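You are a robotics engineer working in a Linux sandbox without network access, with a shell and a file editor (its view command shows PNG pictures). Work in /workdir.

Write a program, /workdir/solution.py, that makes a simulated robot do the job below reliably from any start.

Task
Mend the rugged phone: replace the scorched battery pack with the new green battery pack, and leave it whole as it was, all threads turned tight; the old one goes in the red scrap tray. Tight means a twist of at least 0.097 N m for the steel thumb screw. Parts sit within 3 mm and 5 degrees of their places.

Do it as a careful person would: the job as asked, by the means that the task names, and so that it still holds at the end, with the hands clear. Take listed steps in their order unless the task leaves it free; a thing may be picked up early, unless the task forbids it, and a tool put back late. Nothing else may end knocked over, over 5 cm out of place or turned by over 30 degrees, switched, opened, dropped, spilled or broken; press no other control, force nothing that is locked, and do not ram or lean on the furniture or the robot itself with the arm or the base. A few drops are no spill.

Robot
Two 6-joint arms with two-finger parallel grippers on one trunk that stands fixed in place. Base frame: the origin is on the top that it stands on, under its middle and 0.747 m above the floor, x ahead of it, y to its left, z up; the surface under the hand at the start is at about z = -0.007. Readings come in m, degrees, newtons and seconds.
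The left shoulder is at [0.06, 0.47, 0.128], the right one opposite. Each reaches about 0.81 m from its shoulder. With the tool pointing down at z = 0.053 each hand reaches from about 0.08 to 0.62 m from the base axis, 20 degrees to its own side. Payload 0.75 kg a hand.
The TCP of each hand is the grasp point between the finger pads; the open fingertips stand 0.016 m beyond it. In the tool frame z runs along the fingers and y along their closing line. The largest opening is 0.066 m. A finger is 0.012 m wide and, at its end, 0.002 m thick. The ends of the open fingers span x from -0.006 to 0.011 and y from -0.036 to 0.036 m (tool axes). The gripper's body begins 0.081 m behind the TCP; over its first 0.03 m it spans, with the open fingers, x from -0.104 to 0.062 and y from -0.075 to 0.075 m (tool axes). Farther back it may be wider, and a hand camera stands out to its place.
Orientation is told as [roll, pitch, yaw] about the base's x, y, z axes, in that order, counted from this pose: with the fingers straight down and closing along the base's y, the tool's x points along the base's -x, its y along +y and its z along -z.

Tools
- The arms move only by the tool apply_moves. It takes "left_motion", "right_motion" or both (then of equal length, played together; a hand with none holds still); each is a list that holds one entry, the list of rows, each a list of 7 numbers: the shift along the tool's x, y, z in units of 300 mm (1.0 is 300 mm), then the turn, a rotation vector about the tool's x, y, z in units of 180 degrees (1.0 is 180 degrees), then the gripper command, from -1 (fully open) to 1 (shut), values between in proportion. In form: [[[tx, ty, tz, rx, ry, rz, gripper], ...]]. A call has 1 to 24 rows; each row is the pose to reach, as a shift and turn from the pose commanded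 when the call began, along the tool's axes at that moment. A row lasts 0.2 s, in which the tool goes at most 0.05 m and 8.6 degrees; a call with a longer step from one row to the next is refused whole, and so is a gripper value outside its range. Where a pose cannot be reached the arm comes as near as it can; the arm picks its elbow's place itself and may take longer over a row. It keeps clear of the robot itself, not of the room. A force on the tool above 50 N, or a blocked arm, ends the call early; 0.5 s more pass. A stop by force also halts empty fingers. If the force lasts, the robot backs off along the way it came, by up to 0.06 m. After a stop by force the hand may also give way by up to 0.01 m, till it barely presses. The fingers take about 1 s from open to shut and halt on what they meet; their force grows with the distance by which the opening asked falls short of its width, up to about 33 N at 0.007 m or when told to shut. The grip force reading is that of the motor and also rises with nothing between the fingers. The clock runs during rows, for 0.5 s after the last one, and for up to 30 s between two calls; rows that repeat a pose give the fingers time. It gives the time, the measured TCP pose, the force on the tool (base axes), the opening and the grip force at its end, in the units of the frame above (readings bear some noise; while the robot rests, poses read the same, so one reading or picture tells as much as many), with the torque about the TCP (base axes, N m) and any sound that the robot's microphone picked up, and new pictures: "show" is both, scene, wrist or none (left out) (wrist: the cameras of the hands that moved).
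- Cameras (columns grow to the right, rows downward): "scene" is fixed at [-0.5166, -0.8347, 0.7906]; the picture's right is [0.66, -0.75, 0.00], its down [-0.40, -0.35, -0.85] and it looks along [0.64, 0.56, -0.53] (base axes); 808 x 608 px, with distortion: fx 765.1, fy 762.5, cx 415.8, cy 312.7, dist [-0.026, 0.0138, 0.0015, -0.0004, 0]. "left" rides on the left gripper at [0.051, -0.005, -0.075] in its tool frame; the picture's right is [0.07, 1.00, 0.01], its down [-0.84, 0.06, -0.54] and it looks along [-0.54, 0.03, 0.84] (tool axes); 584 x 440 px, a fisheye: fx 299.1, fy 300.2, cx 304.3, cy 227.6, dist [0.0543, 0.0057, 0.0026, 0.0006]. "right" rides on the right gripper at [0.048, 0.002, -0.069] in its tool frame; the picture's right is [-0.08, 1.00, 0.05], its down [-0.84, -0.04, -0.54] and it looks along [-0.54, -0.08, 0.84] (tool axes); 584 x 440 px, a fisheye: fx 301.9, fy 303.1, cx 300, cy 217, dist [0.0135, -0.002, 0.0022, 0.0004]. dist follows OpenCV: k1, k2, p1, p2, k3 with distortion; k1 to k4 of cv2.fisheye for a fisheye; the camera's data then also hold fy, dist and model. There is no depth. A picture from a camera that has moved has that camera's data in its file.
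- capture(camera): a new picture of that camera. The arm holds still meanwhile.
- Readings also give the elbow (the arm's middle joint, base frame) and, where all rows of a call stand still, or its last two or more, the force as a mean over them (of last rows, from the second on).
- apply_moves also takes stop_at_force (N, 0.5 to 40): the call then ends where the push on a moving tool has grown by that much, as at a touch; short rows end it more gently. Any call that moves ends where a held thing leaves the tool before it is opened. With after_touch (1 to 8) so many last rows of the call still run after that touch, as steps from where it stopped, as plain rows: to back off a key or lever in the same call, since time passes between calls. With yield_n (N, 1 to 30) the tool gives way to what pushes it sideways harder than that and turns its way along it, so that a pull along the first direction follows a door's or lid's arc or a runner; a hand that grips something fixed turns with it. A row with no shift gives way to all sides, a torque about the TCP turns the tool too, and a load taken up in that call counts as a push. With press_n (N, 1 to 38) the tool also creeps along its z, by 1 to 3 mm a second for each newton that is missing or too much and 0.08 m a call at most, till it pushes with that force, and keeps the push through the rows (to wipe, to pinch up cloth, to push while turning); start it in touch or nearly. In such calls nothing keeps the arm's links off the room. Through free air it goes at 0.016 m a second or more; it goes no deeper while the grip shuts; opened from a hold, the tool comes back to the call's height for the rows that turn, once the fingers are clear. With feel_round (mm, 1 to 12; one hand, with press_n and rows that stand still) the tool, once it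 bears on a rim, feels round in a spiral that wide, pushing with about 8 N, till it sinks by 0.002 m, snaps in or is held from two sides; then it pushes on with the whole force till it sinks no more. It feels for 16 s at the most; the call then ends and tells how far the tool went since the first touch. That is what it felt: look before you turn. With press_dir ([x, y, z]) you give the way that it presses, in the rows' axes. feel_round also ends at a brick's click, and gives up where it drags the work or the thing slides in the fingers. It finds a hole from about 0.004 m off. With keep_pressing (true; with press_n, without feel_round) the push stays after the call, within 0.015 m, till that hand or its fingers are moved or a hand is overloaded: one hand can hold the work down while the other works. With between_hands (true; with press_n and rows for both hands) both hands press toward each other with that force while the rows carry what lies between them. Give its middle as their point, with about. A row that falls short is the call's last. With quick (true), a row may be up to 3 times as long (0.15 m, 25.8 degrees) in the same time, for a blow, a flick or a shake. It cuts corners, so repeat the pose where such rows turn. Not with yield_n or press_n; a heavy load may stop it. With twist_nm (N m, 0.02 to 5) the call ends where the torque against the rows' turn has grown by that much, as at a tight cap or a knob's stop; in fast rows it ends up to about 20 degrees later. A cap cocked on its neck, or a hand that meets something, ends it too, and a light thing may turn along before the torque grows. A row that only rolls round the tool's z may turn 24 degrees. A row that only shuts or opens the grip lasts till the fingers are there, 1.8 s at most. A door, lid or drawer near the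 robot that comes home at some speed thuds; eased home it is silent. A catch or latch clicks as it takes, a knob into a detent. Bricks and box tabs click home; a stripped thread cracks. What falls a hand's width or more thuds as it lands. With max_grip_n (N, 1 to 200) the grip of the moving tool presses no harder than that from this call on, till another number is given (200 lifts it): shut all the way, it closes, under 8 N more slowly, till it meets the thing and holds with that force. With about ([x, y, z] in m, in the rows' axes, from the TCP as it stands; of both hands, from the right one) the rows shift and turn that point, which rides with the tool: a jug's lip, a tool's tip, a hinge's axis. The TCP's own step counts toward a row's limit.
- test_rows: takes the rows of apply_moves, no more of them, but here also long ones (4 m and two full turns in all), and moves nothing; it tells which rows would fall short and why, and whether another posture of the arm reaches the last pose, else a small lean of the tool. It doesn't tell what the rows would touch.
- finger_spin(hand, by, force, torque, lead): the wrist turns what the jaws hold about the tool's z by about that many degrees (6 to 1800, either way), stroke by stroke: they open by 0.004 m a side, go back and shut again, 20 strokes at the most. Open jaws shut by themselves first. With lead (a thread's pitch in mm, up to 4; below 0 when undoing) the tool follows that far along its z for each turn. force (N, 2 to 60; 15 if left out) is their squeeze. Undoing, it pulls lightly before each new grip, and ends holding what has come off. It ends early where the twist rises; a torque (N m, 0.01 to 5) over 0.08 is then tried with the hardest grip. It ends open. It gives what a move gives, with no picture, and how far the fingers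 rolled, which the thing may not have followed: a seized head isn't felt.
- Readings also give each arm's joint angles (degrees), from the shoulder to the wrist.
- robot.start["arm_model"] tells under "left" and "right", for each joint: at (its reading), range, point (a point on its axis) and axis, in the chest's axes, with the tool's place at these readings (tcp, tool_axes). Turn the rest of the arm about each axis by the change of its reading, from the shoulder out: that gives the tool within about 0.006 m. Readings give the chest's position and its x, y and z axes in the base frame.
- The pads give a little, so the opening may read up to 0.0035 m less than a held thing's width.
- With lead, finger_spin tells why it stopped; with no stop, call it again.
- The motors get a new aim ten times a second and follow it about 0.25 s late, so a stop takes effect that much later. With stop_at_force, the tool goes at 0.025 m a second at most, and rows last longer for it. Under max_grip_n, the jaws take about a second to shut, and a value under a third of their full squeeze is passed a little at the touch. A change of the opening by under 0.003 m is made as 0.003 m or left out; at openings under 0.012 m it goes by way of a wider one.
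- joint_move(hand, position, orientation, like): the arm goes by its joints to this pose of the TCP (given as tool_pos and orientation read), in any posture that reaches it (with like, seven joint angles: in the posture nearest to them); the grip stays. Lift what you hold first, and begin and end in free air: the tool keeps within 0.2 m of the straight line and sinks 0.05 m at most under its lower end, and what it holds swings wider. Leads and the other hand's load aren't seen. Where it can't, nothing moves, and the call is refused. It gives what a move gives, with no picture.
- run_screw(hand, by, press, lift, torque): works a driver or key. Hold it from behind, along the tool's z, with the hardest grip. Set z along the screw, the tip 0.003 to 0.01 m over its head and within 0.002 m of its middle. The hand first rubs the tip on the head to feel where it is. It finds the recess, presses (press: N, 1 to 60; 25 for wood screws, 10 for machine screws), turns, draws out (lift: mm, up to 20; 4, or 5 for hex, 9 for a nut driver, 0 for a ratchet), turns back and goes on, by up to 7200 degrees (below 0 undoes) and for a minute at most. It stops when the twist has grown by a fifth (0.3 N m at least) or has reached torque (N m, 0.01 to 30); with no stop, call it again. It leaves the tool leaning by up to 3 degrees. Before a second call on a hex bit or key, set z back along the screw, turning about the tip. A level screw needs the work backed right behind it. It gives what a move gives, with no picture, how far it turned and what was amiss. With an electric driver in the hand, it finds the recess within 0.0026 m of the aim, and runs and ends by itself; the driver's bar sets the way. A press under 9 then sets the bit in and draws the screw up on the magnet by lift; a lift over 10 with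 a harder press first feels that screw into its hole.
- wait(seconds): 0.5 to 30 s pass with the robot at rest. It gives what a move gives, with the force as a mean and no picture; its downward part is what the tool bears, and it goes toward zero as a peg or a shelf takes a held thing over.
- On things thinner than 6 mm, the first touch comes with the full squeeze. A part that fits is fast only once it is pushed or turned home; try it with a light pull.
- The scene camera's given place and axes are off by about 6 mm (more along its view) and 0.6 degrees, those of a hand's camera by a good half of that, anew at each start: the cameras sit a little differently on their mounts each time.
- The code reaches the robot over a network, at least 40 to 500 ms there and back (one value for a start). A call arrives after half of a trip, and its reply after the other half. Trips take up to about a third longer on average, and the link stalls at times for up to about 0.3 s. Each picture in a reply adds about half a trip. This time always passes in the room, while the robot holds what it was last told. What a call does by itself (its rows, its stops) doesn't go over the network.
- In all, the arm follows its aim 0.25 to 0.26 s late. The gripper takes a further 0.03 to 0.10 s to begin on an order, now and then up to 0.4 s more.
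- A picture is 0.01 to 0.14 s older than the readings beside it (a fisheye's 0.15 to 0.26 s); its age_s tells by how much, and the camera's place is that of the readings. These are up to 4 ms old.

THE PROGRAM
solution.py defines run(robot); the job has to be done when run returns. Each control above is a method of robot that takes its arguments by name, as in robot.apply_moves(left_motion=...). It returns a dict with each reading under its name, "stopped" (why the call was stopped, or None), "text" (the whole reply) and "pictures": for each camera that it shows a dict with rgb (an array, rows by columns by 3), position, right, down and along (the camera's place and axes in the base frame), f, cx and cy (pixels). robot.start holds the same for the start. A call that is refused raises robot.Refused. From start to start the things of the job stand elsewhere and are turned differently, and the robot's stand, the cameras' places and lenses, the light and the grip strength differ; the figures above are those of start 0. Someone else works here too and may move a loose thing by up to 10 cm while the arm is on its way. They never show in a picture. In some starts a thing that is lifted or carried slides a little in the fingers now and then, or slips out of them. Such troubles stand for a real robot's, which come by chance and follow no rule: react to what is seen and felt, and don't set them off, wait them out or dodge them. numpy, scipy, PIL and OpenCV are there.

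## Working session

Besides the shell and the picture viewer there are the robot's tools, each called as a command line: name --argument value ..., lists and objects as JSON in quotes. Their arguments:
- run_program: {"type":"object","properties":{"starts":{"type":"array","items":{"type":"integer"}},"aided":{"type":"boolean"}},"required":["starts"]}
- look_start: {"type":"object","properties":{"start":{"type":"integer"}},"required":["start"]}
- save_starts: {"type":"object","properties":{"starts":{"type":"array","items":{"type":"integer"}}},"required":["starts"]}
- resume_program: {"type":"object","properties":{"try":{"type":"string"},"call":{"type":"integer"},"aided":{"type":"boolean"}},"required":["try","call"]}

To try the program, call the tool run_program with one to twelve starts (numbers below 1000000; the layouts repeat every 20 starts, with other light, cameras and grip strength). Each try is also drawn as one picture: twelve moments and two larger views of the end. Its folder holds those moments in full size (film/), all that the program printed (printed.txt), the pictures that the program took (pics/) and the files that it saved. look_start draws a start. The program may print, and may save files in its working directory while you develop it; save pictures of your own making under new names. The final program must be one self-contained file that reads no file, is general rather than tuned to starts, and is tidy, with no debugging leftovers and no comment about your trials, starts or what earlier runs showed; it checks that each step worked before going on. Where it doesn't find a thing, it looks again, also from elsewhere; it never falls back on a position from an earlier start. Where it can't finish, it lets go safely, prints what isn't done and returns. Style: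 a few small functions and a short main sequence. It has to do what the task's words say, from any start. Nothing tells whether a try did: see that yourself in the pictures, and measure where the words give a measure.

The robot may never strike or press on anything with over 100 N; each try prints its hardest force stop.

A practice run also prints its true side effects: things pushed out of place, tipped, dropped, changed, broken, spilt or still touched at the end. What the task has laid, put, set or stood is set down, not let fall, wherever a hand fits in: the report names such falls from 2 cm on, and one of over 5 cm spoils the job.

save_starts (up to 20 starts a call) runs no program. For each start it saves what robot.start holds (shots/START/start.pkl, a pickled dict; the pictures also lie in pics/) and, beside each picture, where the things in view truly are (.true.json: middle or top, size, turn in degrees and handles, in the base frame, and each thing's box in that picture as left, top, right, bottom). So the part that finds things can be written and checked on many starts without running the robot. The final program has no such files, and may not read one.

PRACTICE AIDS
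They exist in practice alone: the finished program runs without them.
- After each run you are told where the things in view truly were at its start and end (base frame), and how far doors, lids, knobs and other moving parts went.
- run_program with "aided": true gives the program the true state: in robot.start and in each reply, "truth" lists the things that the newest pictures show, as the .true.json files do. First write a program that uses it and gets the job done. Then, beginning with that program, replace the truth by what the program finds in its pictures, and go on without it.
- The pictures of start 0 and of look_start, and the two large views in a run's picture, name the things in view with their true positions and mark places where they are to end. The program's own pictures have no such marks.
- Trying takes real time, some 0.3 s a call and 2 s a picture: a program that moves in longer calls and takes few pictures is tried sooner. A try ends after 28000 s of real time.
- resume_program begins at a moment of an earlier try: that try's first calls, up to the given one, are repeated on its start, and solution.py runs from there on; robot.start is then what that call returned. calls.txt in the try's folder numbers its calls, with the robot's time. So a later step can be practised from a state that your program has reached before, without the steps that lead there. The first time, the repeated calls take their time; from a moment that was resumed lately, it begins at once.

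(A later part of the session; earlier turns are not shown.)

View /tmp/m.png

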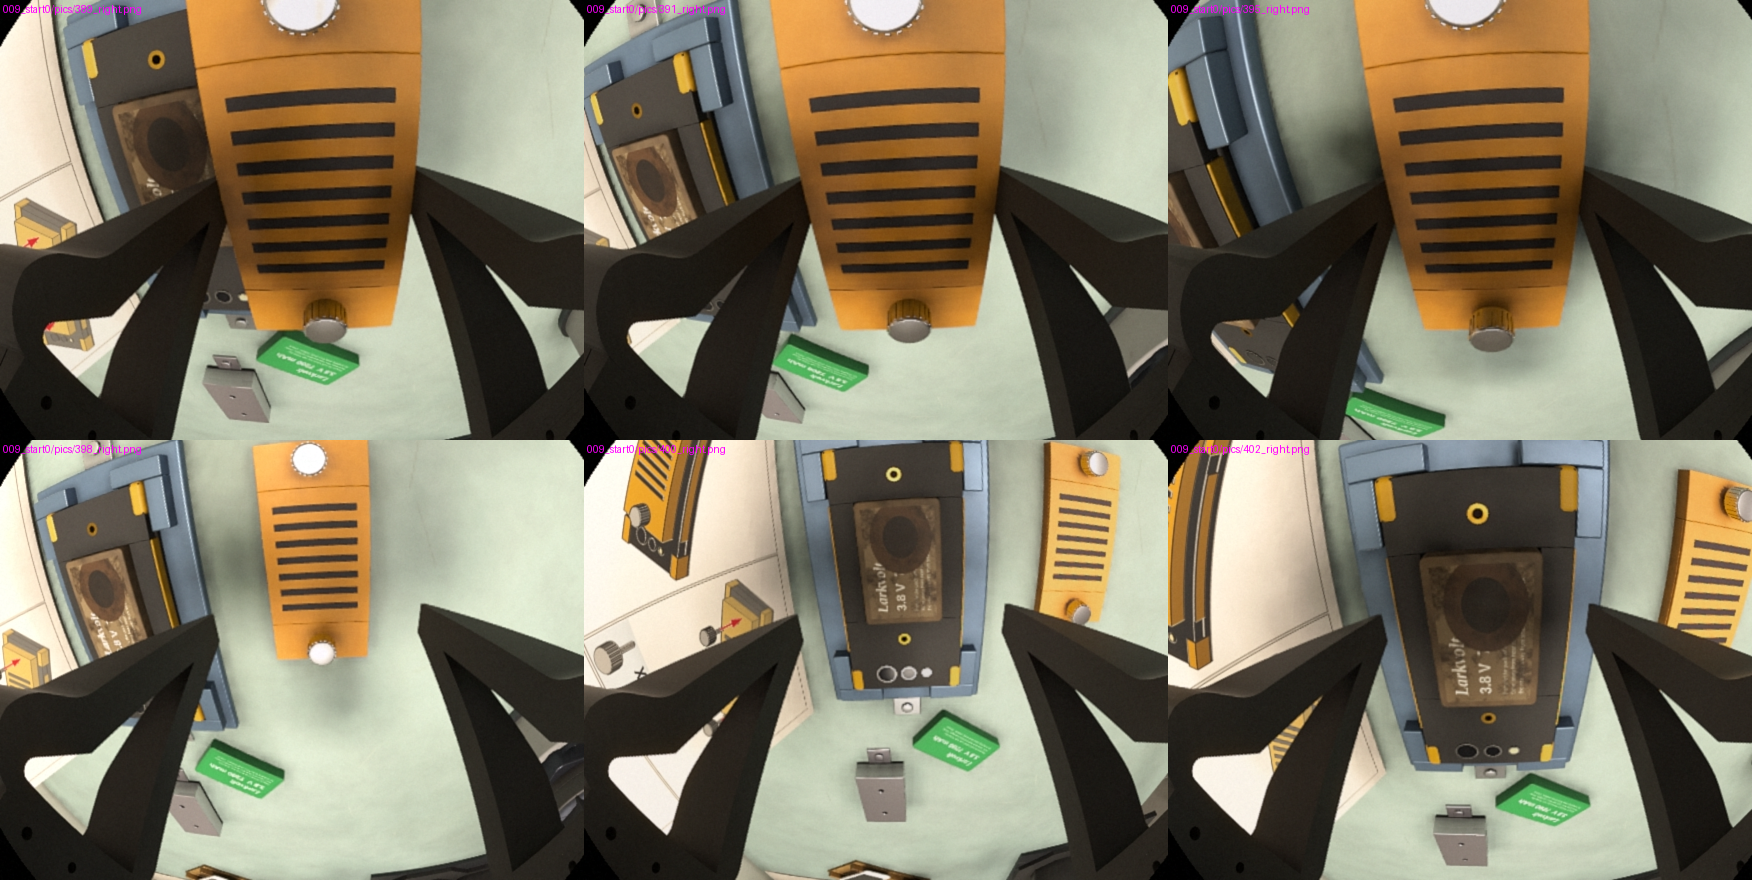

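```bash
cd /workdir && ls -la . src dev runs && cat mk.sh && cat src/10_geometry.py src/20_view.py
```

```text
.:
total 60
drwxr-xr-x  8 agent agent  4096 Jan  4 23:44 .
drwxr-xr-x 22 root  root   4096 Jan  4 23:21 ..
drwxr-xr-x  2 agent agent  4096 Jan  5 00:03 dev
-rwxr-xr-x  1 agent agent    96 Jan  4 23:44 mk.sh
drwxr-xr-x  2 agent agent  4096 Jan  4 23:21 pics
drwxr-xr-x 13 agent agent  4096 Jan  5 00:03 runs
drwxr-xr-x 22 agent agent  4096 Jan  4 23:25 shots
-rw-r--r--  1 agent agent 21818 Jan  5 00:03 solution.py
drwxr-xr-x  2 agent agent  4096 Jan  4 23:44 src
drwxr-xr-x  3 agent agent  4096 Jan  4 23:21 start0

dev:
total 68
drwxr-xr-x 2 agent agent 4096 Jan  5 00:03 .
drwxr-xr-x 8 agent agent 4096 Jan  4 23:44 ..
-rw-r--r-- 1 agent agent 3957 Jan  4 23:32 base.py
-rw-r--r-- 1 agent agent  745 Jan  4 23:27 e1.py
-rw-r--r-- 1 agent agent 1819 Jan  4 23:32 e2.py
-rw-r--r-- 1 agent agent  798 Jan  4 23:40 e3.py
-rw-r--r-- 1 agent agent  443 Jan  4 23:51 e4.py
-rw-r--r-- 1 agent agent 1464 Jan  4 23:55 e5.py
-rw-r--r-- 1 agent agent  437 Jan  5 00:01 e6.py
-rw-r--r-- 1 agent agent 1775 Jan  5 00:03 e7.py
-rw-r--r-- 1 agent agent 3109 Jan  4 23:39 fing.py
-rw-r--r-- 1 agent agent 1321 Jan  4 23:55 hook.py
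-rw-r--r-- 1 agent agent  549 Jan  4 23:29 mont.py
-rw-r--r-- 1 agent agent 5516 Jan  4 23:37 vis.py
-rw-r--r-- 1 agent agent 4412 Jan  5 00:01 x.py

runs:
total 52
drwxr-xr-x 13 agent agent 4096 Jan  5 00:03 .
drwxr-xr-x  8 agent agent 4096 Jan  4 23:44 ..
drwxr-xr-x  4 agent agent 4096 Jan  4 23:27 002_start0
drwxr-xr-x  4 agent agent 4096 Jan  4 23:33 003_start0
drwxr-xr-x  4 agent agent 4096 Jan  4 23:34 003_start10
drwxr-xr-x  4 agent agent 4096 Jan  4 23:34 003_start12
drwxr-xr-x  4 agent agent 4096 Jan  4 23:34 003_start9
drwxr-xr-x  4 agent agent 4096 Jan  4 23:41 004_start10
drwxr-xr-x  4 agent agent 4096 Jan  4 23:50 005_start0
drwxr-xr-x  4 agent agent 4096 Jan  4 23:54 006_start0
drwxr-xr-x  4 agent agent 4096 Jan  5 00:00 007_start0
drwxr-xr-x  4 agent agent 4096 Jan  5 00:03 008_start0
drwxr-xr-x  4 agent agent 4096 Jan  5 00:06 009_start0

src:
total 28
drwxr-xr-x 2 agent agent 4096 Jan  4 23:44 .
drwxr-xr-x 8 agent agent 4096 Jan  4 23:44 ..
-rw-r--r-- 1 agent agent 1331 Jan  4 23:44 10_geometry.py
-rw-r--r-- 1 agent agent 5567 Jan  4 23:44 20_view.py
-rw-r--r-- 1 agent agent 7412 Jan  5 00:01 30_arm.py
#!/bin/sh
cd /workdir; cat src/10* src/20* src/30* dev/x.py dev/$1.py dev/hook.py > solution.py
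import cv2
import numpy as np
from scipy.ndimage import gaussian_filter1d, map_coordinates
from scipy.optimize import least_squares
from scipy.spatial.transform import Rotation

MM = 0.001
DEG = np.pi / 180
inv = np.linalg.inv
norm = np.linalg.norm


class Trouble(Exception):
    """A step that could not be done."""


# ---------------------------------------------------------------- poses

def frame(rotation=np.eye(3), position=(0, 0, 0)):
    pose = np.eye(4)
    pose[:3, :3], pose[:3, 3] = rotation, position
    return pose


def screw_motion(six):
    """The pose for a shift and a rotation vector."""
    return frame(Rotation.from_rotvec(six[3:]).as_matrix(), six[:3])


def six_of(pose):
    return np.r_[pose[:3, 3], Rotation.from_matrix(pose[:3, :3]).as_rotvec()]


def level(x=0.0, y=0.0, z=0.0, yaw=0.0):
    return screw_motion([x, y, z, 0, 0, yaw])


def yaw_of(pose):
    return np.arctan2(-pose[0, 1], pose[1, 1])


def wrap(angle, period=2 * np.pi):
    return (angle + period / 2) % period - period / 2


def carry(pose, points):
    return np.asarray(points) @ pose[:3, :3].T + pose[:3, 3]


def spread(shift, turn):
    """Six standard deviations from millimetres and degrees."""
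    return np.r_[np.broadcast_to(shift, 3) * MM, np.broadcast_to(turn, 3) * DEG]


DOWN = frame(np.diag([-1.0, 1.0, -1.0]))


# ---------------------------------------------------------------- pictures

class View:
    """A picture with its lens and the pose of its camera."""

    def __init__(self, picture):
        self.lens = picture
        self.rgb = picture["rgb"].astype(np.float32)
        axes = np.array([picture["right"], picture["down"], picture["along"]]).T
        self.pose = frame(Rotation.from_matrix(axes).as_matrix(), picture["position"])
        self.clear = np.zeros(self.rgb.shape[:2], np.uint8)
        self.clear[4:-4, 4:-4] = 1

    def project(self, points):
        """Pixels of points given in the base frame."""
        x, y, z = np.moveaxis(carry(inv(self.pose), points), -1, 0)
        lens, k = self.lens, self.lens["dist"]
        if lens["model"] == "fisheye":
            r = np.hypot(x, y) + 1e-12
            t = np.arctan2(r, z)
            gain = t * np.polyval([*k[3::-1], 1], t * t) / r
            u, v = x * gain, y * gain
        else:
            x, y = x / np.maximum(z, 0.01), y / np.maximum(z, 0.01)
            r2 = x * x + y * y
            gain = np.polyval([k[4], k[1], k[0], 1], np.minimum(r2, 1.5))
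            u = x * gain + 2 * k[2] * x * y + k[3] * (r2 + 2 * x * x)
            v = y * gain + 2 * k[3] * x * y + k[2] * (r2 + 2 * y * y)
        return np.stack([lens["f"] * u + lens["cx"], lens["fy"] * v + lens["cy"]], -1)


def sample(image, pixels, order=1):
    return map_coordinates(image, [pixels[..., 1], pixels[..., 0]], order=order, mode="nearest")


def edge(start, end, darker, step=2 * MM, trim=MM):
    """Rows of point, tangent and the way to the darker side, along a straight edge."""
    start, end = np.array(start, float), np.array(end, float)
    length = norm(end - start)
    tangent = (end - start) / length
    count = max(2, int((length - 2 * trim) / step) + 1)
    points = start + np.linspace(trim, length - trim, count)[:, None] * tangent
    return np.c_[points, np.tile([*tangent, *darker], (count, 1))]


def find_edges(view, image, pose, edges, reach, least=3.0):
    """The steepest fall of the image across each edge point: pixels, normals, found."""
    at = view.project(carry(pose, edges[:, :3]))
    along = view.project(carry(pose, edges[:, :3] + 1e-4 * edges[:, 3:6])) - at
    darker = view.project(carry(pose, edges[:, :3] + 1e-4 * edges[:, 6:])) - at
    normal = along[:, ::-1] * [-1, 1] / norm(along, axis=1)[:, None]
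    normal *= np.sign(np.sum(normal * darker, 1))[:, None]
    steps = np.arange(-reach - 2, reach + 2.01, 0.5)
    pixels = at[:, None] + steps[:, None] * normal[:, None]
    fall = -2 * gaussian_filter1d(sample(image, pixels), 1.6, axis=1, order=1)
    row = np.arange(len(edges))
    peak = np.argmax((fall * np.exp(-0.5 * (steps / reach) ** 2))[:, 4:-4], 1) + 4
    peak += np.argmax([fall[row, peak + d] for d in range(-2, 3)], 0) - 2
    before, top, after = (fall[row, peak + d] for d in (-1, 0, 1))
    offset = steps[peak] + 0.25 * np.clip((before - after) / (before - 2 * top + after - 1e-9), -2, 2)
    hit = at + offset[:, None] * normal
    seen = sample(view.clear, at, 0) > 0
    found = seen & (top > least) & (top >= np.maximum(before, after)) & (sample(view.clear, hit, 0) > 0)
    return hit, normal, found, seen


def fit_edges(sets, guess, doubt, reaches=(6, 4, 2, 2)):
    """The pose that lays (view, image, edges) sets on their pictures, and the share that fits."""
    six = np.zeros(6)
    for reach in reaches:
        finds = [find_edges(view, image, guess @ screw_motion(six), edges, reach)
                 for view, image, edges in sets]

        def misfit(six):
            pose = guess @ screw_motion(six)
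            return np.concatenate([
                np.sum((view.project(carry(pose, edges[found, :3])) - hit[found]) * normal[found], 1)
                for (view, _, edges), (hit, normal, found, _) in zip(sets, finds)])

        slope = np.array([misfit(six + d) - misfit(six - d) for d in np.eye(6) * 1e-5]).T / 2e-5
        for _ in range(8):
            miss = misfit(six)
            weight = 1 / (1 + (4 * miss / reach) ** 2)
            six = six - np.linalg.solve(slope.T * weight @ slope + np.diag(doubt ** -2.0),
                                        slope.T @ (weight * miss) + six / doubt ** 2)
    seen = sum(find[3].sum() for find in finds)
    return guess @ screw_motion(six), np.sum(abs(misfit(six)) < 1) / max(seen, 30)


def finger_edges(gap):
    """The outline of both fingers in the tool frame, as the hand's camera sees it."""
    one = np.vstack([edge((-0.46, 0.1, 16.27), (-22.72, 6.28, -45), (1, 1, 0), 2, 2.5),
                     edge((-0.46, 0.1, 16.27), (9.8, 0.16, 16.25), (0, 1, -1), 0.7, 1.8),
                     edge((9.85, 2.36, 14), (16.89, 18.65, -22), (-1, -1, 0), 2, 1)])
    one[:, :3] = one[:, :3] * MM + [0, gap / 2, 0]
    return np.vstack([one, one * ([1, -1, 1] * 3)])


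FINGER_HULLS = MM * np.array([
    [(-0.5, 0, 16.3), (10, 0, 16.3), (10, 2.4, 15), (-0.5, 2.4, 15),
     (-29, 8, -62), (-29, 36, -62), (24, 7, -58), (24, 35, -58)],
    [(x, y, z) for x in (10, 31) for y in (6, 45) for z in (-42, -64)]])


def hide_fingers(view, tool, gap):
    for hull in FINGER_HULLS + [0, gap / 2, 0]:
        share = np.linspace(0, 1, 9)[:, None, None, None]
        points = (share * hull[:, None] + (1 - share) * hull).reshape(-1, 3)
        for side in (1, -1):
            outline = cv2.convexHull(view.project(carry(tool, points * [1, side, 1])).astype(np.int32))
            cv2.fillConvexPoly(view.clear, outline, 0)
            cv2.polylines(view.clear, [outline], True, 0, 8)
```

```bash
cd /workdir && cat src/30_arm.py dev/x.py dev/hook.py
```

```text
# ---------------------------------------------------------------- arms

JOINTS = [0, 1, 3, 4, 5, 6]
FRICTION = np.array([0.22, 0.6, 0.45, 0.1, 0.1, 0.22]) * DEG  # how far a joint trails its aim
WIDE = 0.066
TIP = 0.0163


class Arm:
    """One arm with its gripper and camera. Poses are corrected for the joints' zero errors."""

    def __init__(self, robot, side, readings):
        self.robot, self.side, self.readings = robot, side, readings
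        self.sign = 1 if side == "left" else -1
        model = readings["arm_model"][side]
        self.chest = frame(np.array(readings["chest axes"]).T, readings["chest position"])
        self.home = np.radians(model["at"])[JOINTS]
        self.limits = np.radians(model["range"])[JOINTS]
        self.points = np.array(model["point"])[JOINTS]
        axes = np.array(model["axis"])[JOINTS]
        self.axes = axes / norm(axes, axis=1)[:, None]
        self.tool = frame(Rotation.from_matrix(np.array(model["tool_axes"]).T).as_matrix(), model["tcp"])
        self.zero = np.zeros(6)
        self.lead = np.zeros(6)
        self.opening = WIDE
        self.eye = inv(self.read_pose()) @ View(readings["pictures"][side]).pose

    def read(self, name):
        return self.readings[f"{self.side}_{name}"]

    def read_pose(self):
        turn = Rotation.from_euler("xyz", self.read("orientation"), degrees=True).as_matrix()
        return frame(turn, self.read("tool_pos")) @ DOWN

    def chain(self, joints):
        """The tool's pose and Jacobian at these joint angles."""
        pose, axes, points = self.chest, [], []
        turns = Rotation.from_rotvec(self.axes * (joints - self.home)[:, None]).as_matrix()
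        for turn, axis, point in zip(turns, self.axes, self.points):
            axes.append(pose[:3, :3] @ axis)
            points.append(carry(pose, point))
            pose = pose @ frame(turn, point - turn @ point)
        pose = pose @ self.tool
        return pose, np.c_[np.cross(axes, pose[:3, 3] - points), axes].T

    def solve(self, pose, joints):
        """Joint angles for a pose, found from nearby ones; None where it is out of reach."""
        for _ in range(30):
            now, jacobian = self.chain(joints)
            miss = np.r_[pose[:3, 3] - now[:3, 3], six_of(pose @ inv(now))[3:]]
            if norm(miss) < 1e-5:
                return joints
            step = np.linalg.lstsq(jacobian, miss, rcond=1e-4)[0]
            joints = joints + step / max(1, abs(step).max() / 0.3)
        return None

    def joints(self):
        read = np.radians(self.read("joint angles"))[JOINTS]
        finer = self.solve(self.read_pose(), read)
        return read if finer is None else finer

    def pose(self):
        return self.chain(self.joints() + self.zero)[0]

    def call(self, control, **arguments):
        reply = getattr(self.robot, control)(**arguments)
        self.readings.update(reply)
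        if reply["stopped"]:
            note("STOPPED", reply["stopped"])
            if not options_expected(arguments):
                raise Trouble(reply["stopped"])
        return reply

    def play(self, moves, **options):
        grip = float(np.clip(1 - 2 * self.opening / WIDE, -1, 1))
        rows = [(six_of(move) / ([0.3] * 3 + [np.pi] * 3)).tolist() + [grip] for move in moves]
        return self.call("apply_moves", **{self.side + "_motion": [rows]}, **options)

    def steer(self, path, touching=False, **options):
        """Follow joint angles, with each moving joint's aim set ahead of it by its friction."""
        joints = self.joints()
        aimed = inv(self.chain(joints + self.lead)[0])
        speeds = np.diff([joints, *path], axis=0) * len(path)
        leads = FRICTION * np.clip(speeds / (0.12 * DEG), -1, 1)
        moves = [aimed @ self.chain(step + lead)[0] for step, lead in zip(path, leads)]
        reply = self.play(moves + moves[-1:], **options)
        self.lead = path[-1] + leads[-1] - self.joints()
        if not touching:
            moved = abs(self.joints() - joints) > 0.3 * DEG
            self.lead = np.where(moved, leads[-1], np.clip(self.lead, -FRICTION, FRICTION))
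        return reply

    def glide(self, goal, pace=0.03, **options):
        """One straight move of the tool."""
        start = self.pose()
        shift, turn = goal[:3, 3] - start[:3, 3], six_of(inv(start) @ goal)[3:]
        count = max(1, int(np.ceil(max(norm(shift) / pace, norm(turn) / (7 * DEG)))))
        path = [self.joints() + self.zero]
        for share in np.arange(1, count + 1) / count:
            path.append(self.solve(level(*shift * share) @ start @ screw_motion(np.r_[0, 0, 0, turn * share]), path[-1]))
            if path[-1] is None:
                raise Trouble(f"the {self.side} hand does not reach {goal[:3, 3].round(3)}")
        for part in np.array_split(path[1:] - self.zero, int(np.ceil(count / 22))):
            reply = self.steer(part, **options)
        return reply

    def settle(self, goal, across=0.5 * MM, height=MM, tries=12):
        """Correct the pose till it reads as the goal; the last bit by the wrist, which sticks least."""
        for n in range(tries):
            pose, jacobian = self.chain(self.joints() + self.zero)
            miss = np.r_[goal[:3, 3] - pose[:3, 3], six_of(goal @ inv(pose))[3:]]
            if norm(miss[:2]) > 2.5 * MM or abs(miss[2]) > height or norm(miss[3:5]) > 1.2 * DEG:
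                self.glide(goal)
            elif norm(miss[:2]) > across or abs(miss[5]) > 0.6 * DEG:
                self.steer([self.joints() + np.r_[0, 0, 0, np.linalg.solve(jacobian[[0, 1, 5], 3:], miss[[0, 1, 5]])]])
            else:
                return n
        return -1

    def roll(self, angle, pace=22 * DEG, **options):
        """Turn the hand about its own axis, anticlockwise from above."""
        count = int(np.ceil(abs(angle) / pace))
        return self.play([level(yaw=-angle * min(1, n / count)) for n in range(1, count + 2)], **options)

    def jaws(self, opening, **options):
        self.opening = opening
        return self.play([np.eye(4)] * 2, **options)

    def look(self):
        view = View(self.robot.capture(camera=self.side)["pictures"][self.side])
        tool = self.pose()
        view.pose = tool @ self.eye
        hide_fingers(view, tool, self.read("finger_gap"))
        return view

    def find_own_fingers(self):
        """Correct the camera's place on the hand by where it sees the fingers."""
        sets = []
        for opening in (0.03, WIDE):
            self.jaws(opening)
            view = View(self.robot.capture(camera=self.side)["pictures"][self.side])
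            view.pose = self.eye
            sets.append((view, np.minimum(view.rgb.max(2), 150), finger_edges(self.read("finger_gap"))))
        shifts = np.mgrid[-8:8.1, -8:8.1, -18:18.1:2].reshape(3, -1).T * MM @ self.eye[:3, :3].T
        contrast = 0
        for view, image, edges in sets:
            image = cv2.GaussianBlur(np.minimum(image, 110), (0, 0), 1.5)
            for side in (1, -1):
                points = shifts[:, None] + edges[::2, :3] - side * MM * edges[::2, 6:]
                contrast = contrast + side * sample(image, view.project(points), 0).sum(1)
        tool, share = fit_edges(sets, level(*shifts[np.argmax(contrast)]), spread(5, 0.15))
        note("fingers", self.side, tool, share)
        if share > 0.7:
            self.eye = inv(tool) @ self.eye
        return share > 0.7


def cover_edges(pose, scale, view):
    eye = carry(inv(pose), view.pose[:3, 3]) / scale
    E = []
    for s in (1, -1):
        if s * eye[0] < 0.064: E.append(edge((s * .064, -.029, 0), (s * .064, .029, 0), (s, 0, 0)))
        if s * eye[1] < 0.029: E.append(edge((-.064, s * .029, 0), (.064, s * .029, 0), (0, s, 0)))
        for x in np.arange(-3, 4) * 0.00935:
            E.append(edge((x + s * .00195, -.022, 0), (x + s * .00195, .022, 0), (-s, 0, 0)))
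            E.append(edge((x - .00195, s * .022, 0), (x + .00195, s * .022, 0), (0, -s, 0), trim=1.3 * MM))
    E = np.vstack(E); E[:, :3] *= scale
    return E
def yellow(rgb):
    r,g,b=np.moveaxis(cv2.GaussianBlur(rgb,(0,0),0.8),-1,0)
    return np.clip(5*np.minimum(np.minimum(r,g*1.6)-b*1.4,(r-0.75*g)*4)/(r+g+b+40),0,1)
def coarse(view, pose, S):
    res=.001; X,Y=np.meshgrid(np.arange(-.11,.11,res),np.arange(.08,-.08,-res))
    im=sample(yellow(view.rgb)*2-1, view.project(carry(pose,np.stack([X,Y,0*X],-1)))).astype(np.float32)
    t=-np.ones((200,360),np.float32); f=lambda x,y:(int(180+x*S*2000),int(100+y*S*2000))
    cv2.rectangle(t,f(-.064,-.029),f(.064,.029),1,-1)
    for k in range(-3,4): cv2.rectangle(t,f(k*.00935-.0019,-.022),f(k*.00935+.0019,.022),-1,-1)
    t=cv2.resize(t,None,fx=.5,fy=.5,interpolation=cv2.INTER_AREA); best=(-1e9,)
    for a in range(-8,9,2):
        tt=cv2.warpAffine(t,cv2.getRotationMatrix2D((90,50),a,1),(180,100),borderValue=-1)[8:-8,12:-12]
        _,m,_,l=cv2.minMaxLoc(cv2.matchTemplate(im,tt,cv2.TM_CCORR))
        if m>best[0]: best=(m,a,l)
    m,a,l=best
    return pose@level((l[0]+78)*res-.11,.08-(l[1]+42)*res,0,a*DEG)
class St: pass
def see(S, arm, first=False):
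    v=arm.look(); g=coarse(v,S.cover,S.scale) if first else S.cover
    pose,share=fit_edges([(v,v.rgb[...,0]-v.rgb[...,2],cover_edges(g,S.scale,v))],g,spread(20,10) if first else spread(3,[.1,.1,1]))
    note('cover',pose,share); return pose
def calibrate(S, arm):
    obs=[]
    for dx,z,yaw in ((0,.15,0),(0,.12,50),(0,.12,-50),(0,.05,0),(-.04,.06,0)):
        arm.glide(S.cover@level(0,0,z,0 if arm.sign<0 else np.pi)@level(dx,0,0,yaw*DEG)@DOWN)
        rel=inv(arm.pose()@arm.eye)@see(S,arm,True); rel[:3,3]/=S.scale; obs.append((arm.joints(),rel))
        def f(x):
            r=[six_of(inv(arm.chain(q+x[5:])[0])@level(*x[:4])@inv(frame(c[:3,:3],c[:3,3]*x[4]))@inv(arm.eye))/spread(.5,.25) for q,c in obs]
            return np.r_[np.ravel(r),x[5:]/DEG/[.8,.3,.4,2,1.5,2],(x[4]-1)/.05]
        r=least_squares(f,np.r_[S.cover[:3,3],yaw_of(S.cover),S.scale,arm.zero]); x=r.x
        S.cover,S.scale,arm.zero=level(*x[:4]),x[4],x[5:]
        note('cal',S.cover,S.scale,arm.zero/DEG,r.cost)
def setup(robot):
    S=St(); rd=dict(robot.start); S.arms={h:Arm(robot,h,rd) for h in ('left','right')}
    c=[t for t in rd['truth'] if 'cover' in t['name']][0]
    S.cover=level(*c['centre'][:2],c['foot_top_z'][1],(c['yaw']+180)*DEG); S.scale=c['size'][0]/.128
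    for a in S.arms.values():
        a.glide(level(0.2,a.sign*0.25,0.22,-a.sign*80*DEG)@DOWN); a.find_own_fingers()
    S.arm=S.arms['right' if c['centre'][1]<0 else 'left']
    calibrate(S,S.arm)
    return S
def store(S):
    pickle.dump(({k:v for k,v in vars(S).items() if k not in('arms','arm')},S.arm.side,{h:{k:v for k,v in vars(a).items() if k not in ('robot','readings')} for h,a in S.arms.items()}),open(f'state{len(_LOG)-1}.pkl','wb')); note('stored')
def restore(robot,f):
    S=St(); v,side,arms=pickle.load(open('/workdir/runs/'+f,'rb')); vars(S).update(v); rd=dict(robot.start); S.arms={}
    for h,d in arms.items():
        a=S.arms[h]=Arm.__new__(Arm); vars(a).update(d); a.robot=robot; a.readings=rd
    S.arm=S.arms[side]; return S
def st(S,a,tag,o=None): note(tag,inv(S.cover)@a.pose(),'gap',a.read('finger_gap'),a.read('gripper_force'),'F',a.read('contact_force'),a.read('torque'),'t',a.readings['time'],*(extra(o) if o else []))
def options_expected(a): return 'twist_nm' in a or 'stop_at_force' in a or 'by' in a
def rel(S,a,tag):
    v=a.look(); pose,share=fit_edges([(v,v.rgb[...,0]-v.rgb[...,2],cover_edges(S.cover,S.scale,v))],S.cover,spread(5,3),(10,6,4,2,2))
    T=[(t['centre'],t['yaw'],t['tilt']) for t in _LOG[-1][2].get('truth',[]) if 'screw' in t['name'] and norm(np.array(t['centre'][:2])-a.pose()[:2,3])<.03]
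    note(tag,'hand/cover',inv(pose)@a.pose(),'cover',inv(S.cover)@pose,share,'Fz',a.read('contact_force')[2],T); return pose
import pickle, time as _time
np.set_printoptions(precision=4, suppress=True, linewidth=200)
_LOG = []; _F = [None]
def _fmt(a):
    if isinstance(a, np.ndarray) and a.shape == (4, 4):
        R = a[:3, :3] if a[2, 2] > 0 else a[:3, :3] @ DOWN[:3, :3]
        return '<%.1f %.1f %.1f|%.1f %.1f %.1f>' % (*a[:3, 3] * 1000, *Rotation.from_matrix(R).as_euler('xyz', degrees=True))
    if isinstance(a, (float, np.floating)): return '%.4g' % a
    return str(a)
def note(*a):
    if _F[0] is None: _F[0] = open('notes.txt', 'w')
    print(f'[{len(_LOG) - 1}]', *map(_fmt, a), file=_F[0], flush=True)
class Spy:
    def __init__(s, r):
        s._r = r; s.start = r.start; s.Refused = r.Refused; _LOG.append(('start', {}, r.start))
    def __getattr__(s, n):
        def f(**kw):
            o = getattr(s._r, n)(**kw); _LOG.append((n, kw, o)); return o
        return f
def tr(arm, *names):
    for t in _LOG[-1][2].get('truth', []):
        if 'centre' in t and any(n in t['name'] for n in names): note('   TRUE', t['name'], t['centre'], t['yaw'], t['tilt'], t['foot_top_z'])
def extra(o): return [l for l in o['text'].split('\n') if not l.startswith(('left_', 'right_', 'chest', 'time')) and 'joints allow' not in l]
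_run = run
def run(robot):
    try: _run(Spy(robot))
    finally: pickle.dump(_LOG, open('log.pkl', 'wb'))
```

```bash
cd /workdir && cat dev/vis.py dev/mont.py; ls dev/e*.py; cat $(ls -t dev/e*.py | head -2)
```

```text
import numpy as np, cv2, pickle
from scipy.spatial.transform import Rotation as Rot
from scipy.ndimage import map_coordinates
np.set_printoptions(precision=4, suppress=True, linewidth=200)
def T(R=np.eye(3), p=(0,0,0)):
    M=np.eye(4); M[:3,:3]=R; M[:3,3]=p; return M
inv=np.linalg.inv
def ap(M,P): return np.asarray(P)@M[:3,:3].T+M[:3,3]
def Rz(d): return Rot.from_euler('z',d,degrees=True).as_matrix()
def campose(p):
    R=np.array([p['right'],p['down'],p['along']]).T
    u,_,v=np.linalg.svd(R); return T(u@v,p['position'])
def proj(p,P):
    P=np.asarray(P,float); x,y,z=P[...,0],P[...,1],P[...,2]; k=p['dist']
    if p['model']=='fisheye':
        r=np.hypot(x,y)+1e-12; t=np.arctan2(r,z); t2=t*t
        s=t*(1+t2*(k[0]+t2*(k[1]+t2*(k[2]+t2*k[3]))))/r; u,v=x*s,y*s
    else:
        x,y=x/z,y/z; r2=x*x+y*y; s=1+r2*(k[0]+r2*(k[1]+r2*k[4]))
        u=x*s+2*k[2]*x*y+k[3]*(r2+2*x*x); v=y*s+k[2]*(r2+2*y*y)+2*k[3]*x*y
    return np.stack([p['f']*u+p['cx'],p['fy']*v+p['cy']],-1)
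def rays(p,uv):
    uv=np.asarray(uv,float); x=(uv[...,0]-p['cx'])/p['f']; y=(uv[...,1]-p['cy'])/p['fy']; k=p['dist']
    r=np.hypot(x,y)+1e-12; t=r.copy()
    for _ in range(12):
        t2=t*t; t=r/(1+t2*(k[0]+t2*(k[1]+t2*(k[2]+t2*k[3]))))
    return np.stack([x/r*np.sin(t),y/r*np.sin(t),np.cos(t)],-1)
def ortho(p,C_O,hx,hy,res,z=0,img=None):
    xs=np.arange(-hx,hx,res); ys=np.arange(hy,-hy,-res)
    X,Y=np.meshgrid(xs,ys); uv=proj(p,ap(C_O,np.stack([X,Y,np.full_like(X,z)],-1))).astype(np.float32)
    return cv2.remap(p['rgb'] if img is None else img,uv[...,0],uv[...,1],cv2.INTER_CUBIC)
def onplane(p,C_O,uv,z=0):
    O=inv(C_O); d=rays(p,uv)@O[:3,:3].T
    return O[:3,3]+d*((z-O[2,3])/d[...,2])[...,None]
def load(run): return pickle.load(open(f'/workdir/runs/{run}/log.pkl','rb'))
def shots(log,cam):
    last=None
    for i,(n,kw,o) in enumerate(log):
        if 'left_tool_pos' in o: last=o
        if cam in (o.get('pictures') or {}): yield i,o['pictures'][cam],last
def save(f,img): cv2.imwrite(f,img[...,::-1] if img.ndim==3 else img)
DOWN = np.diag([-1.0, 1.0, -1.0])
def rpy(r, p, y): return Rot.from_euler('xyz', [r, p, y], degrees=True).as_matrix() @ DOWN
def toolpose(o,h): return T(rpy(*o[h+'_orientation']),o[h+'_tool_pos'])
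from scipy.ndimage import gaussian_filter1d
from scipy.optimize import least_squares
def seg(a,b,n,step=0.002,trim=0.001):
    a,b=np.array(a,float),np.array(b,float); L=np.linalg.norm(b-a); t=(b-a)/L
    k=max(1,int((L-2*trim)/step)+1)
    s=np.linspace(trim,L-trim,k) if k>1 else np.array([L/2])
    return np.hstack([a+s[:,None]*t,np.tile(t,(k,1)),np.tile(n,(k,1))])
def rect(cx,cy,z,hx,hy,sign,**k):
    # normal points to the darker side
    return np.vstack([seg((cx-hx,cy+s*hy,z),(cx+hx,cy+s*hy,z),(0,s*sign,0),**k) for s in (-1,1)]+[seg((cx+s*hx,cy-hy,z),(cx+s*hx,cy+hy,z),(s*sign,0,0),**k) for s in (-1,1)])
def twist(v): return T(Rot.from_rotvec(v[3:6]).as_matrix(),v[:3])
def search(p,feat,C_O,E,w,ok=None,thr=4):
    uv=proj(p,ap(C_O,E[:,:3])); t=proj(p,ap(C_O,E[:,:3]+1e-4*E[:,3:6]))-uv
    n=np.stack([-t[:,1],t[:,0]],1); n/=np.linalg.norm(n,axis=1)[:,None]
    n*=np.sign(np.sum(n*(proj(p,ap(C_O,E[:,:3]+1e-4*E[:,6:9]))-uv),1))[:,None]
    s=np.arange(-w-2,w+2.01,0.5); q=uv[:,None]+s[None,:,None]*n[:,None]
    pr=map_coordinates(feat,[q[...,1],q[...,0]],order=1,mode='nearest')
    g=-2*gaussian_filter1d(pr,1.6,axis=1,order=1)
    k=np.argmax((g*np.exp(-0.5*(s/w)**2))[:,4:-4],1)+4; i=np.arange(len(E))
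    k=k+np.argmax(np.stack([g[i,k+d] for d in (-2,-1,0,1,2)],1),1)-2
    a,b,c=g[i,k-1],g[i,k],g[i,k+1]
    d=s[k]+0.5*np.clip(0.5*(a-c)/(a-2*b+c-1e-9),-1,1)
    hit=uv+d[:,None]*n; H,W=feat.shape
    good=(b>thr)&(hit[:,0]>3)&(hit[:,0]<W-4)&(hit[:,1]>3)&(hit[:,1]<H-4)
    if ok is not None: good&=map_coordinates(ok,[hit[:,1],hit[:,0]],order=0)>0
    return hit,n,good
def cover_edges(q=(0.00938,0.00185,0.0219,0.064,0.029)):
    E=[rect(0,0,0,0.064,0.029,1)]; E[0][:,0]*=q[3]/0.064; E[0][:,1]*=q[4]/0.029
    for k in range(-3,4):
        e=rect(0,0,0,0.00185,0.0219,-1); e[:,0]=e[:,0]*q[1]/0.00185+k*q[0]; e[:,1]*=q[2]/0.0219; E.append(e)
    return np.vstack(E)
def fit(p,feat,C_O,E,ws=(6,4,2,2),ok=None):
    for w in ws:
        hit,n,g=search(p,feat,C_O,E,w,ok)
        f=lambda v: np.sum((proj(p,ap(C_O@twist(v),E[g,:3]))-hit[g])*n[g],1)
        r=least_squares(f,np.zeros(6),loss='cauchy',f_scale=w/5,x_scale=[.001]*3+[.01]*3); C_O=C_O@twist(r.x)
    return C_O,hit,n,g,r.fun
def fmt(M): return f"{np.round(M[:3,3]*1000,1)} {np.round(Rot.from_matrix(M[:3,:3]).as_euler('xyz',degrees=True),2)}"
def yellow(rgb):
    r,g,b=np.moveaxis(cv2.GaussianBlur(rgb,(0,0),0.8).astype(np.float32),-1,0)
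    return np.clip(np.minimum(np.minimum(r,g*1.6)-b*1.4,(r-0.75*g)*4),0,None)/(r+g+b+40)
def find_cover(p,W_O,S):
    C_O=inv(campose(p))@W_O
    res=0.001; im=ortho(p,C_O,0.11,0.08,res,img=np.clip(yellow(p['rgb'])*5,0,1)*2-1)
    t=-np.ones((200,360),np.float32); f=lambda x,y:(int(180+x*S*2000),int(100+y*S*2000))
    cv2.rectangle(t,f(-.064,-.029),f(.064,.029),1,-1)
    for k in range(-3,4): cv2.rectangle(t,f(k*.00935-.0019,-.022),f(k*.00935+.0019,.022),-1,-1)
    t=cv2.resize(t,None,fx=.5,fy=.5,interpolation=cv2.INTER_AREA); best=(-1e9,)
    for a in range(-8,9,2):
        tt=cv2.warpAffine(t,cv2.getRotationMatrix2D((90,50),a,1),(180,100),borderValue=-1)[8:-8,12:-12]
        _,m,_,l=cv2.minMaxLoc(cv2.matchTemplate(im,tt,cv2.TM_CCORR))
        if m>best[0]: best=(m,a,l)
    m,a,l=best
    return C_O@T(Rz(a),[(l[0]+78)*res-.11,.08-(l[1]+42)*res,0])
import sys
from PIL import Image, ImageDraw
# usage: mont.py out cols scale files...
out, cols, sc = sys.argv[1], int(sys.argv[2]), float(sys.argv[3])
fs = sys.argv[4:]
ims=[Image.open(f).convert('RGB') for f in fs]
w=int(min(i.width for i in ims)*sc); h=int(min(i.height for i in ims)*sc)
W=Image.new('RGB',(w*cols,h*((len(ims)+cols-1)//cols)))
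for k,(i,f) in enumerate(zip(ims,fs)):
    i=i.resize((w,h),Image.LANCZOS); ImageDraw.Draw(i).text((3,3),'/'.join(f.split('/')[-3:]),fill=(255,0,255))
    W.paste(i,((k%cols)*w,(k//cols)*h))
W.save(out)
dev/e1.py
dev/e2.py
dev/e3.py
dev/e4.py
dev/e5.py
dev/e6.py
dev/e7.py
def run(robot):
    S=restore(robot,'006_start0/state161.pkl'); a=S.arm; a.lead*=0
    x=0.053*S.scale
    base=rel(S,a,'start'); g=level(*carry(base,[x,0,TIP+0.006]),120*DEG)@DOWN
    a.roll(70*DEG)
    a.settle(g); a.jaws(0); rel(S,a,'grip')
    a.glide(level(z=3*MM)@a.pose(),pace=.001,touching=True); rel(S,a,'pull')
    for i in range(4): a.roll(22*DEG); rel(S,a,'roll')
    a.jaws(.03); a.roll(-150*DEG); a.lead*=0
    g=level(*carry(base,[x,0,TIP+0.006]),58*DEG)@DOWN
    a.settle(g); a.jaws(0);a.roll(150*DEG); rel(S,a,'roll'); p=a.pose()
    a.glide(level(z=3*MM)@a.pose(),pace=.001,touching=True); rel(S,a,'pull'); a.glide(p,touching=True)
    a.jaws(.03); a.roll(-120*DEG)
    a.glide(level(z=.03)@a.pose()); a.jaws(WIDE)
    a.settle(S.cover@level(0,0,.045)@DOWN)
    base=see(S,a); g=base@level(0.004,0,TIP-0.008)@DOWN
    a.settle(level(z=.012)@g); a.glide(g,pace=.004); a.settle(g); see(S,a); store(S)
    st(S,a,'at'); st(S,a,'shut',a.jaws(0)); see(S,a)
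    st(S,a,'up',a.glide(level(z=.025)@g,pace=.004)); a.look(); tr(a,'screw','cover','rugged','pack')
    if [t for t in _LOG[-1][2]['truth'] if 'rugged' in t['name']][0]['tilt']>1: return
    a.glide(level(x=-.06,z=.03)@g,pace=.01); a.look()
    g=level(x=-.125,z=-0.021*S.scale)@g
    a.glide(level(z=.045)@g,pace=.01); a.look(); robot.capture(camera='scene')
    a.glide(level(z=.008)@g,pace=.005); a.settle(level(z=.008)@g); st(S,a,'down',a.glide(level(z=-.002)@g,pace=.002,touching=True)); a.look(); tr(a,'screw','cover')
    a.jaws(WIDE); a.glide(level(z=.08)@g,pace=.01); a.look(); tr(a,'screw','cover','rugged','pack')
    a.glide(S.cover@level(0,0,.1)@DOWN); a.look()
    a.glide(S.cover@level(-0.02,0,.04)@DOWN); a.look(); note([t for t in _LOG[-1][2]['truth'] if 'scor' in t['name']]); store(S)
def run(robot):
    S=restore(robot,'006_start0/state161.pkl'); a=S.arm
    x=-0.053*S.scale; a.roll(45*DEG)
    base=rel(S,a,'start'); g=level(*carry(base,[x,0,TIP+0.006]),83*DEG)@DOWN
    for h in (1.5,1.5,3,3,5,5,5):
        a.settle(g); a.jaws(0); rel(S,a,'grip'); p=a.pose()
        a.glide(level(z=h*MM)@p,pace=.001,touching=True); rel(S,a,f'up {h}')
        a.glide(p,pace=.001,touching=True); rel(S,a,'down')
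        a.jaws(.03)
```

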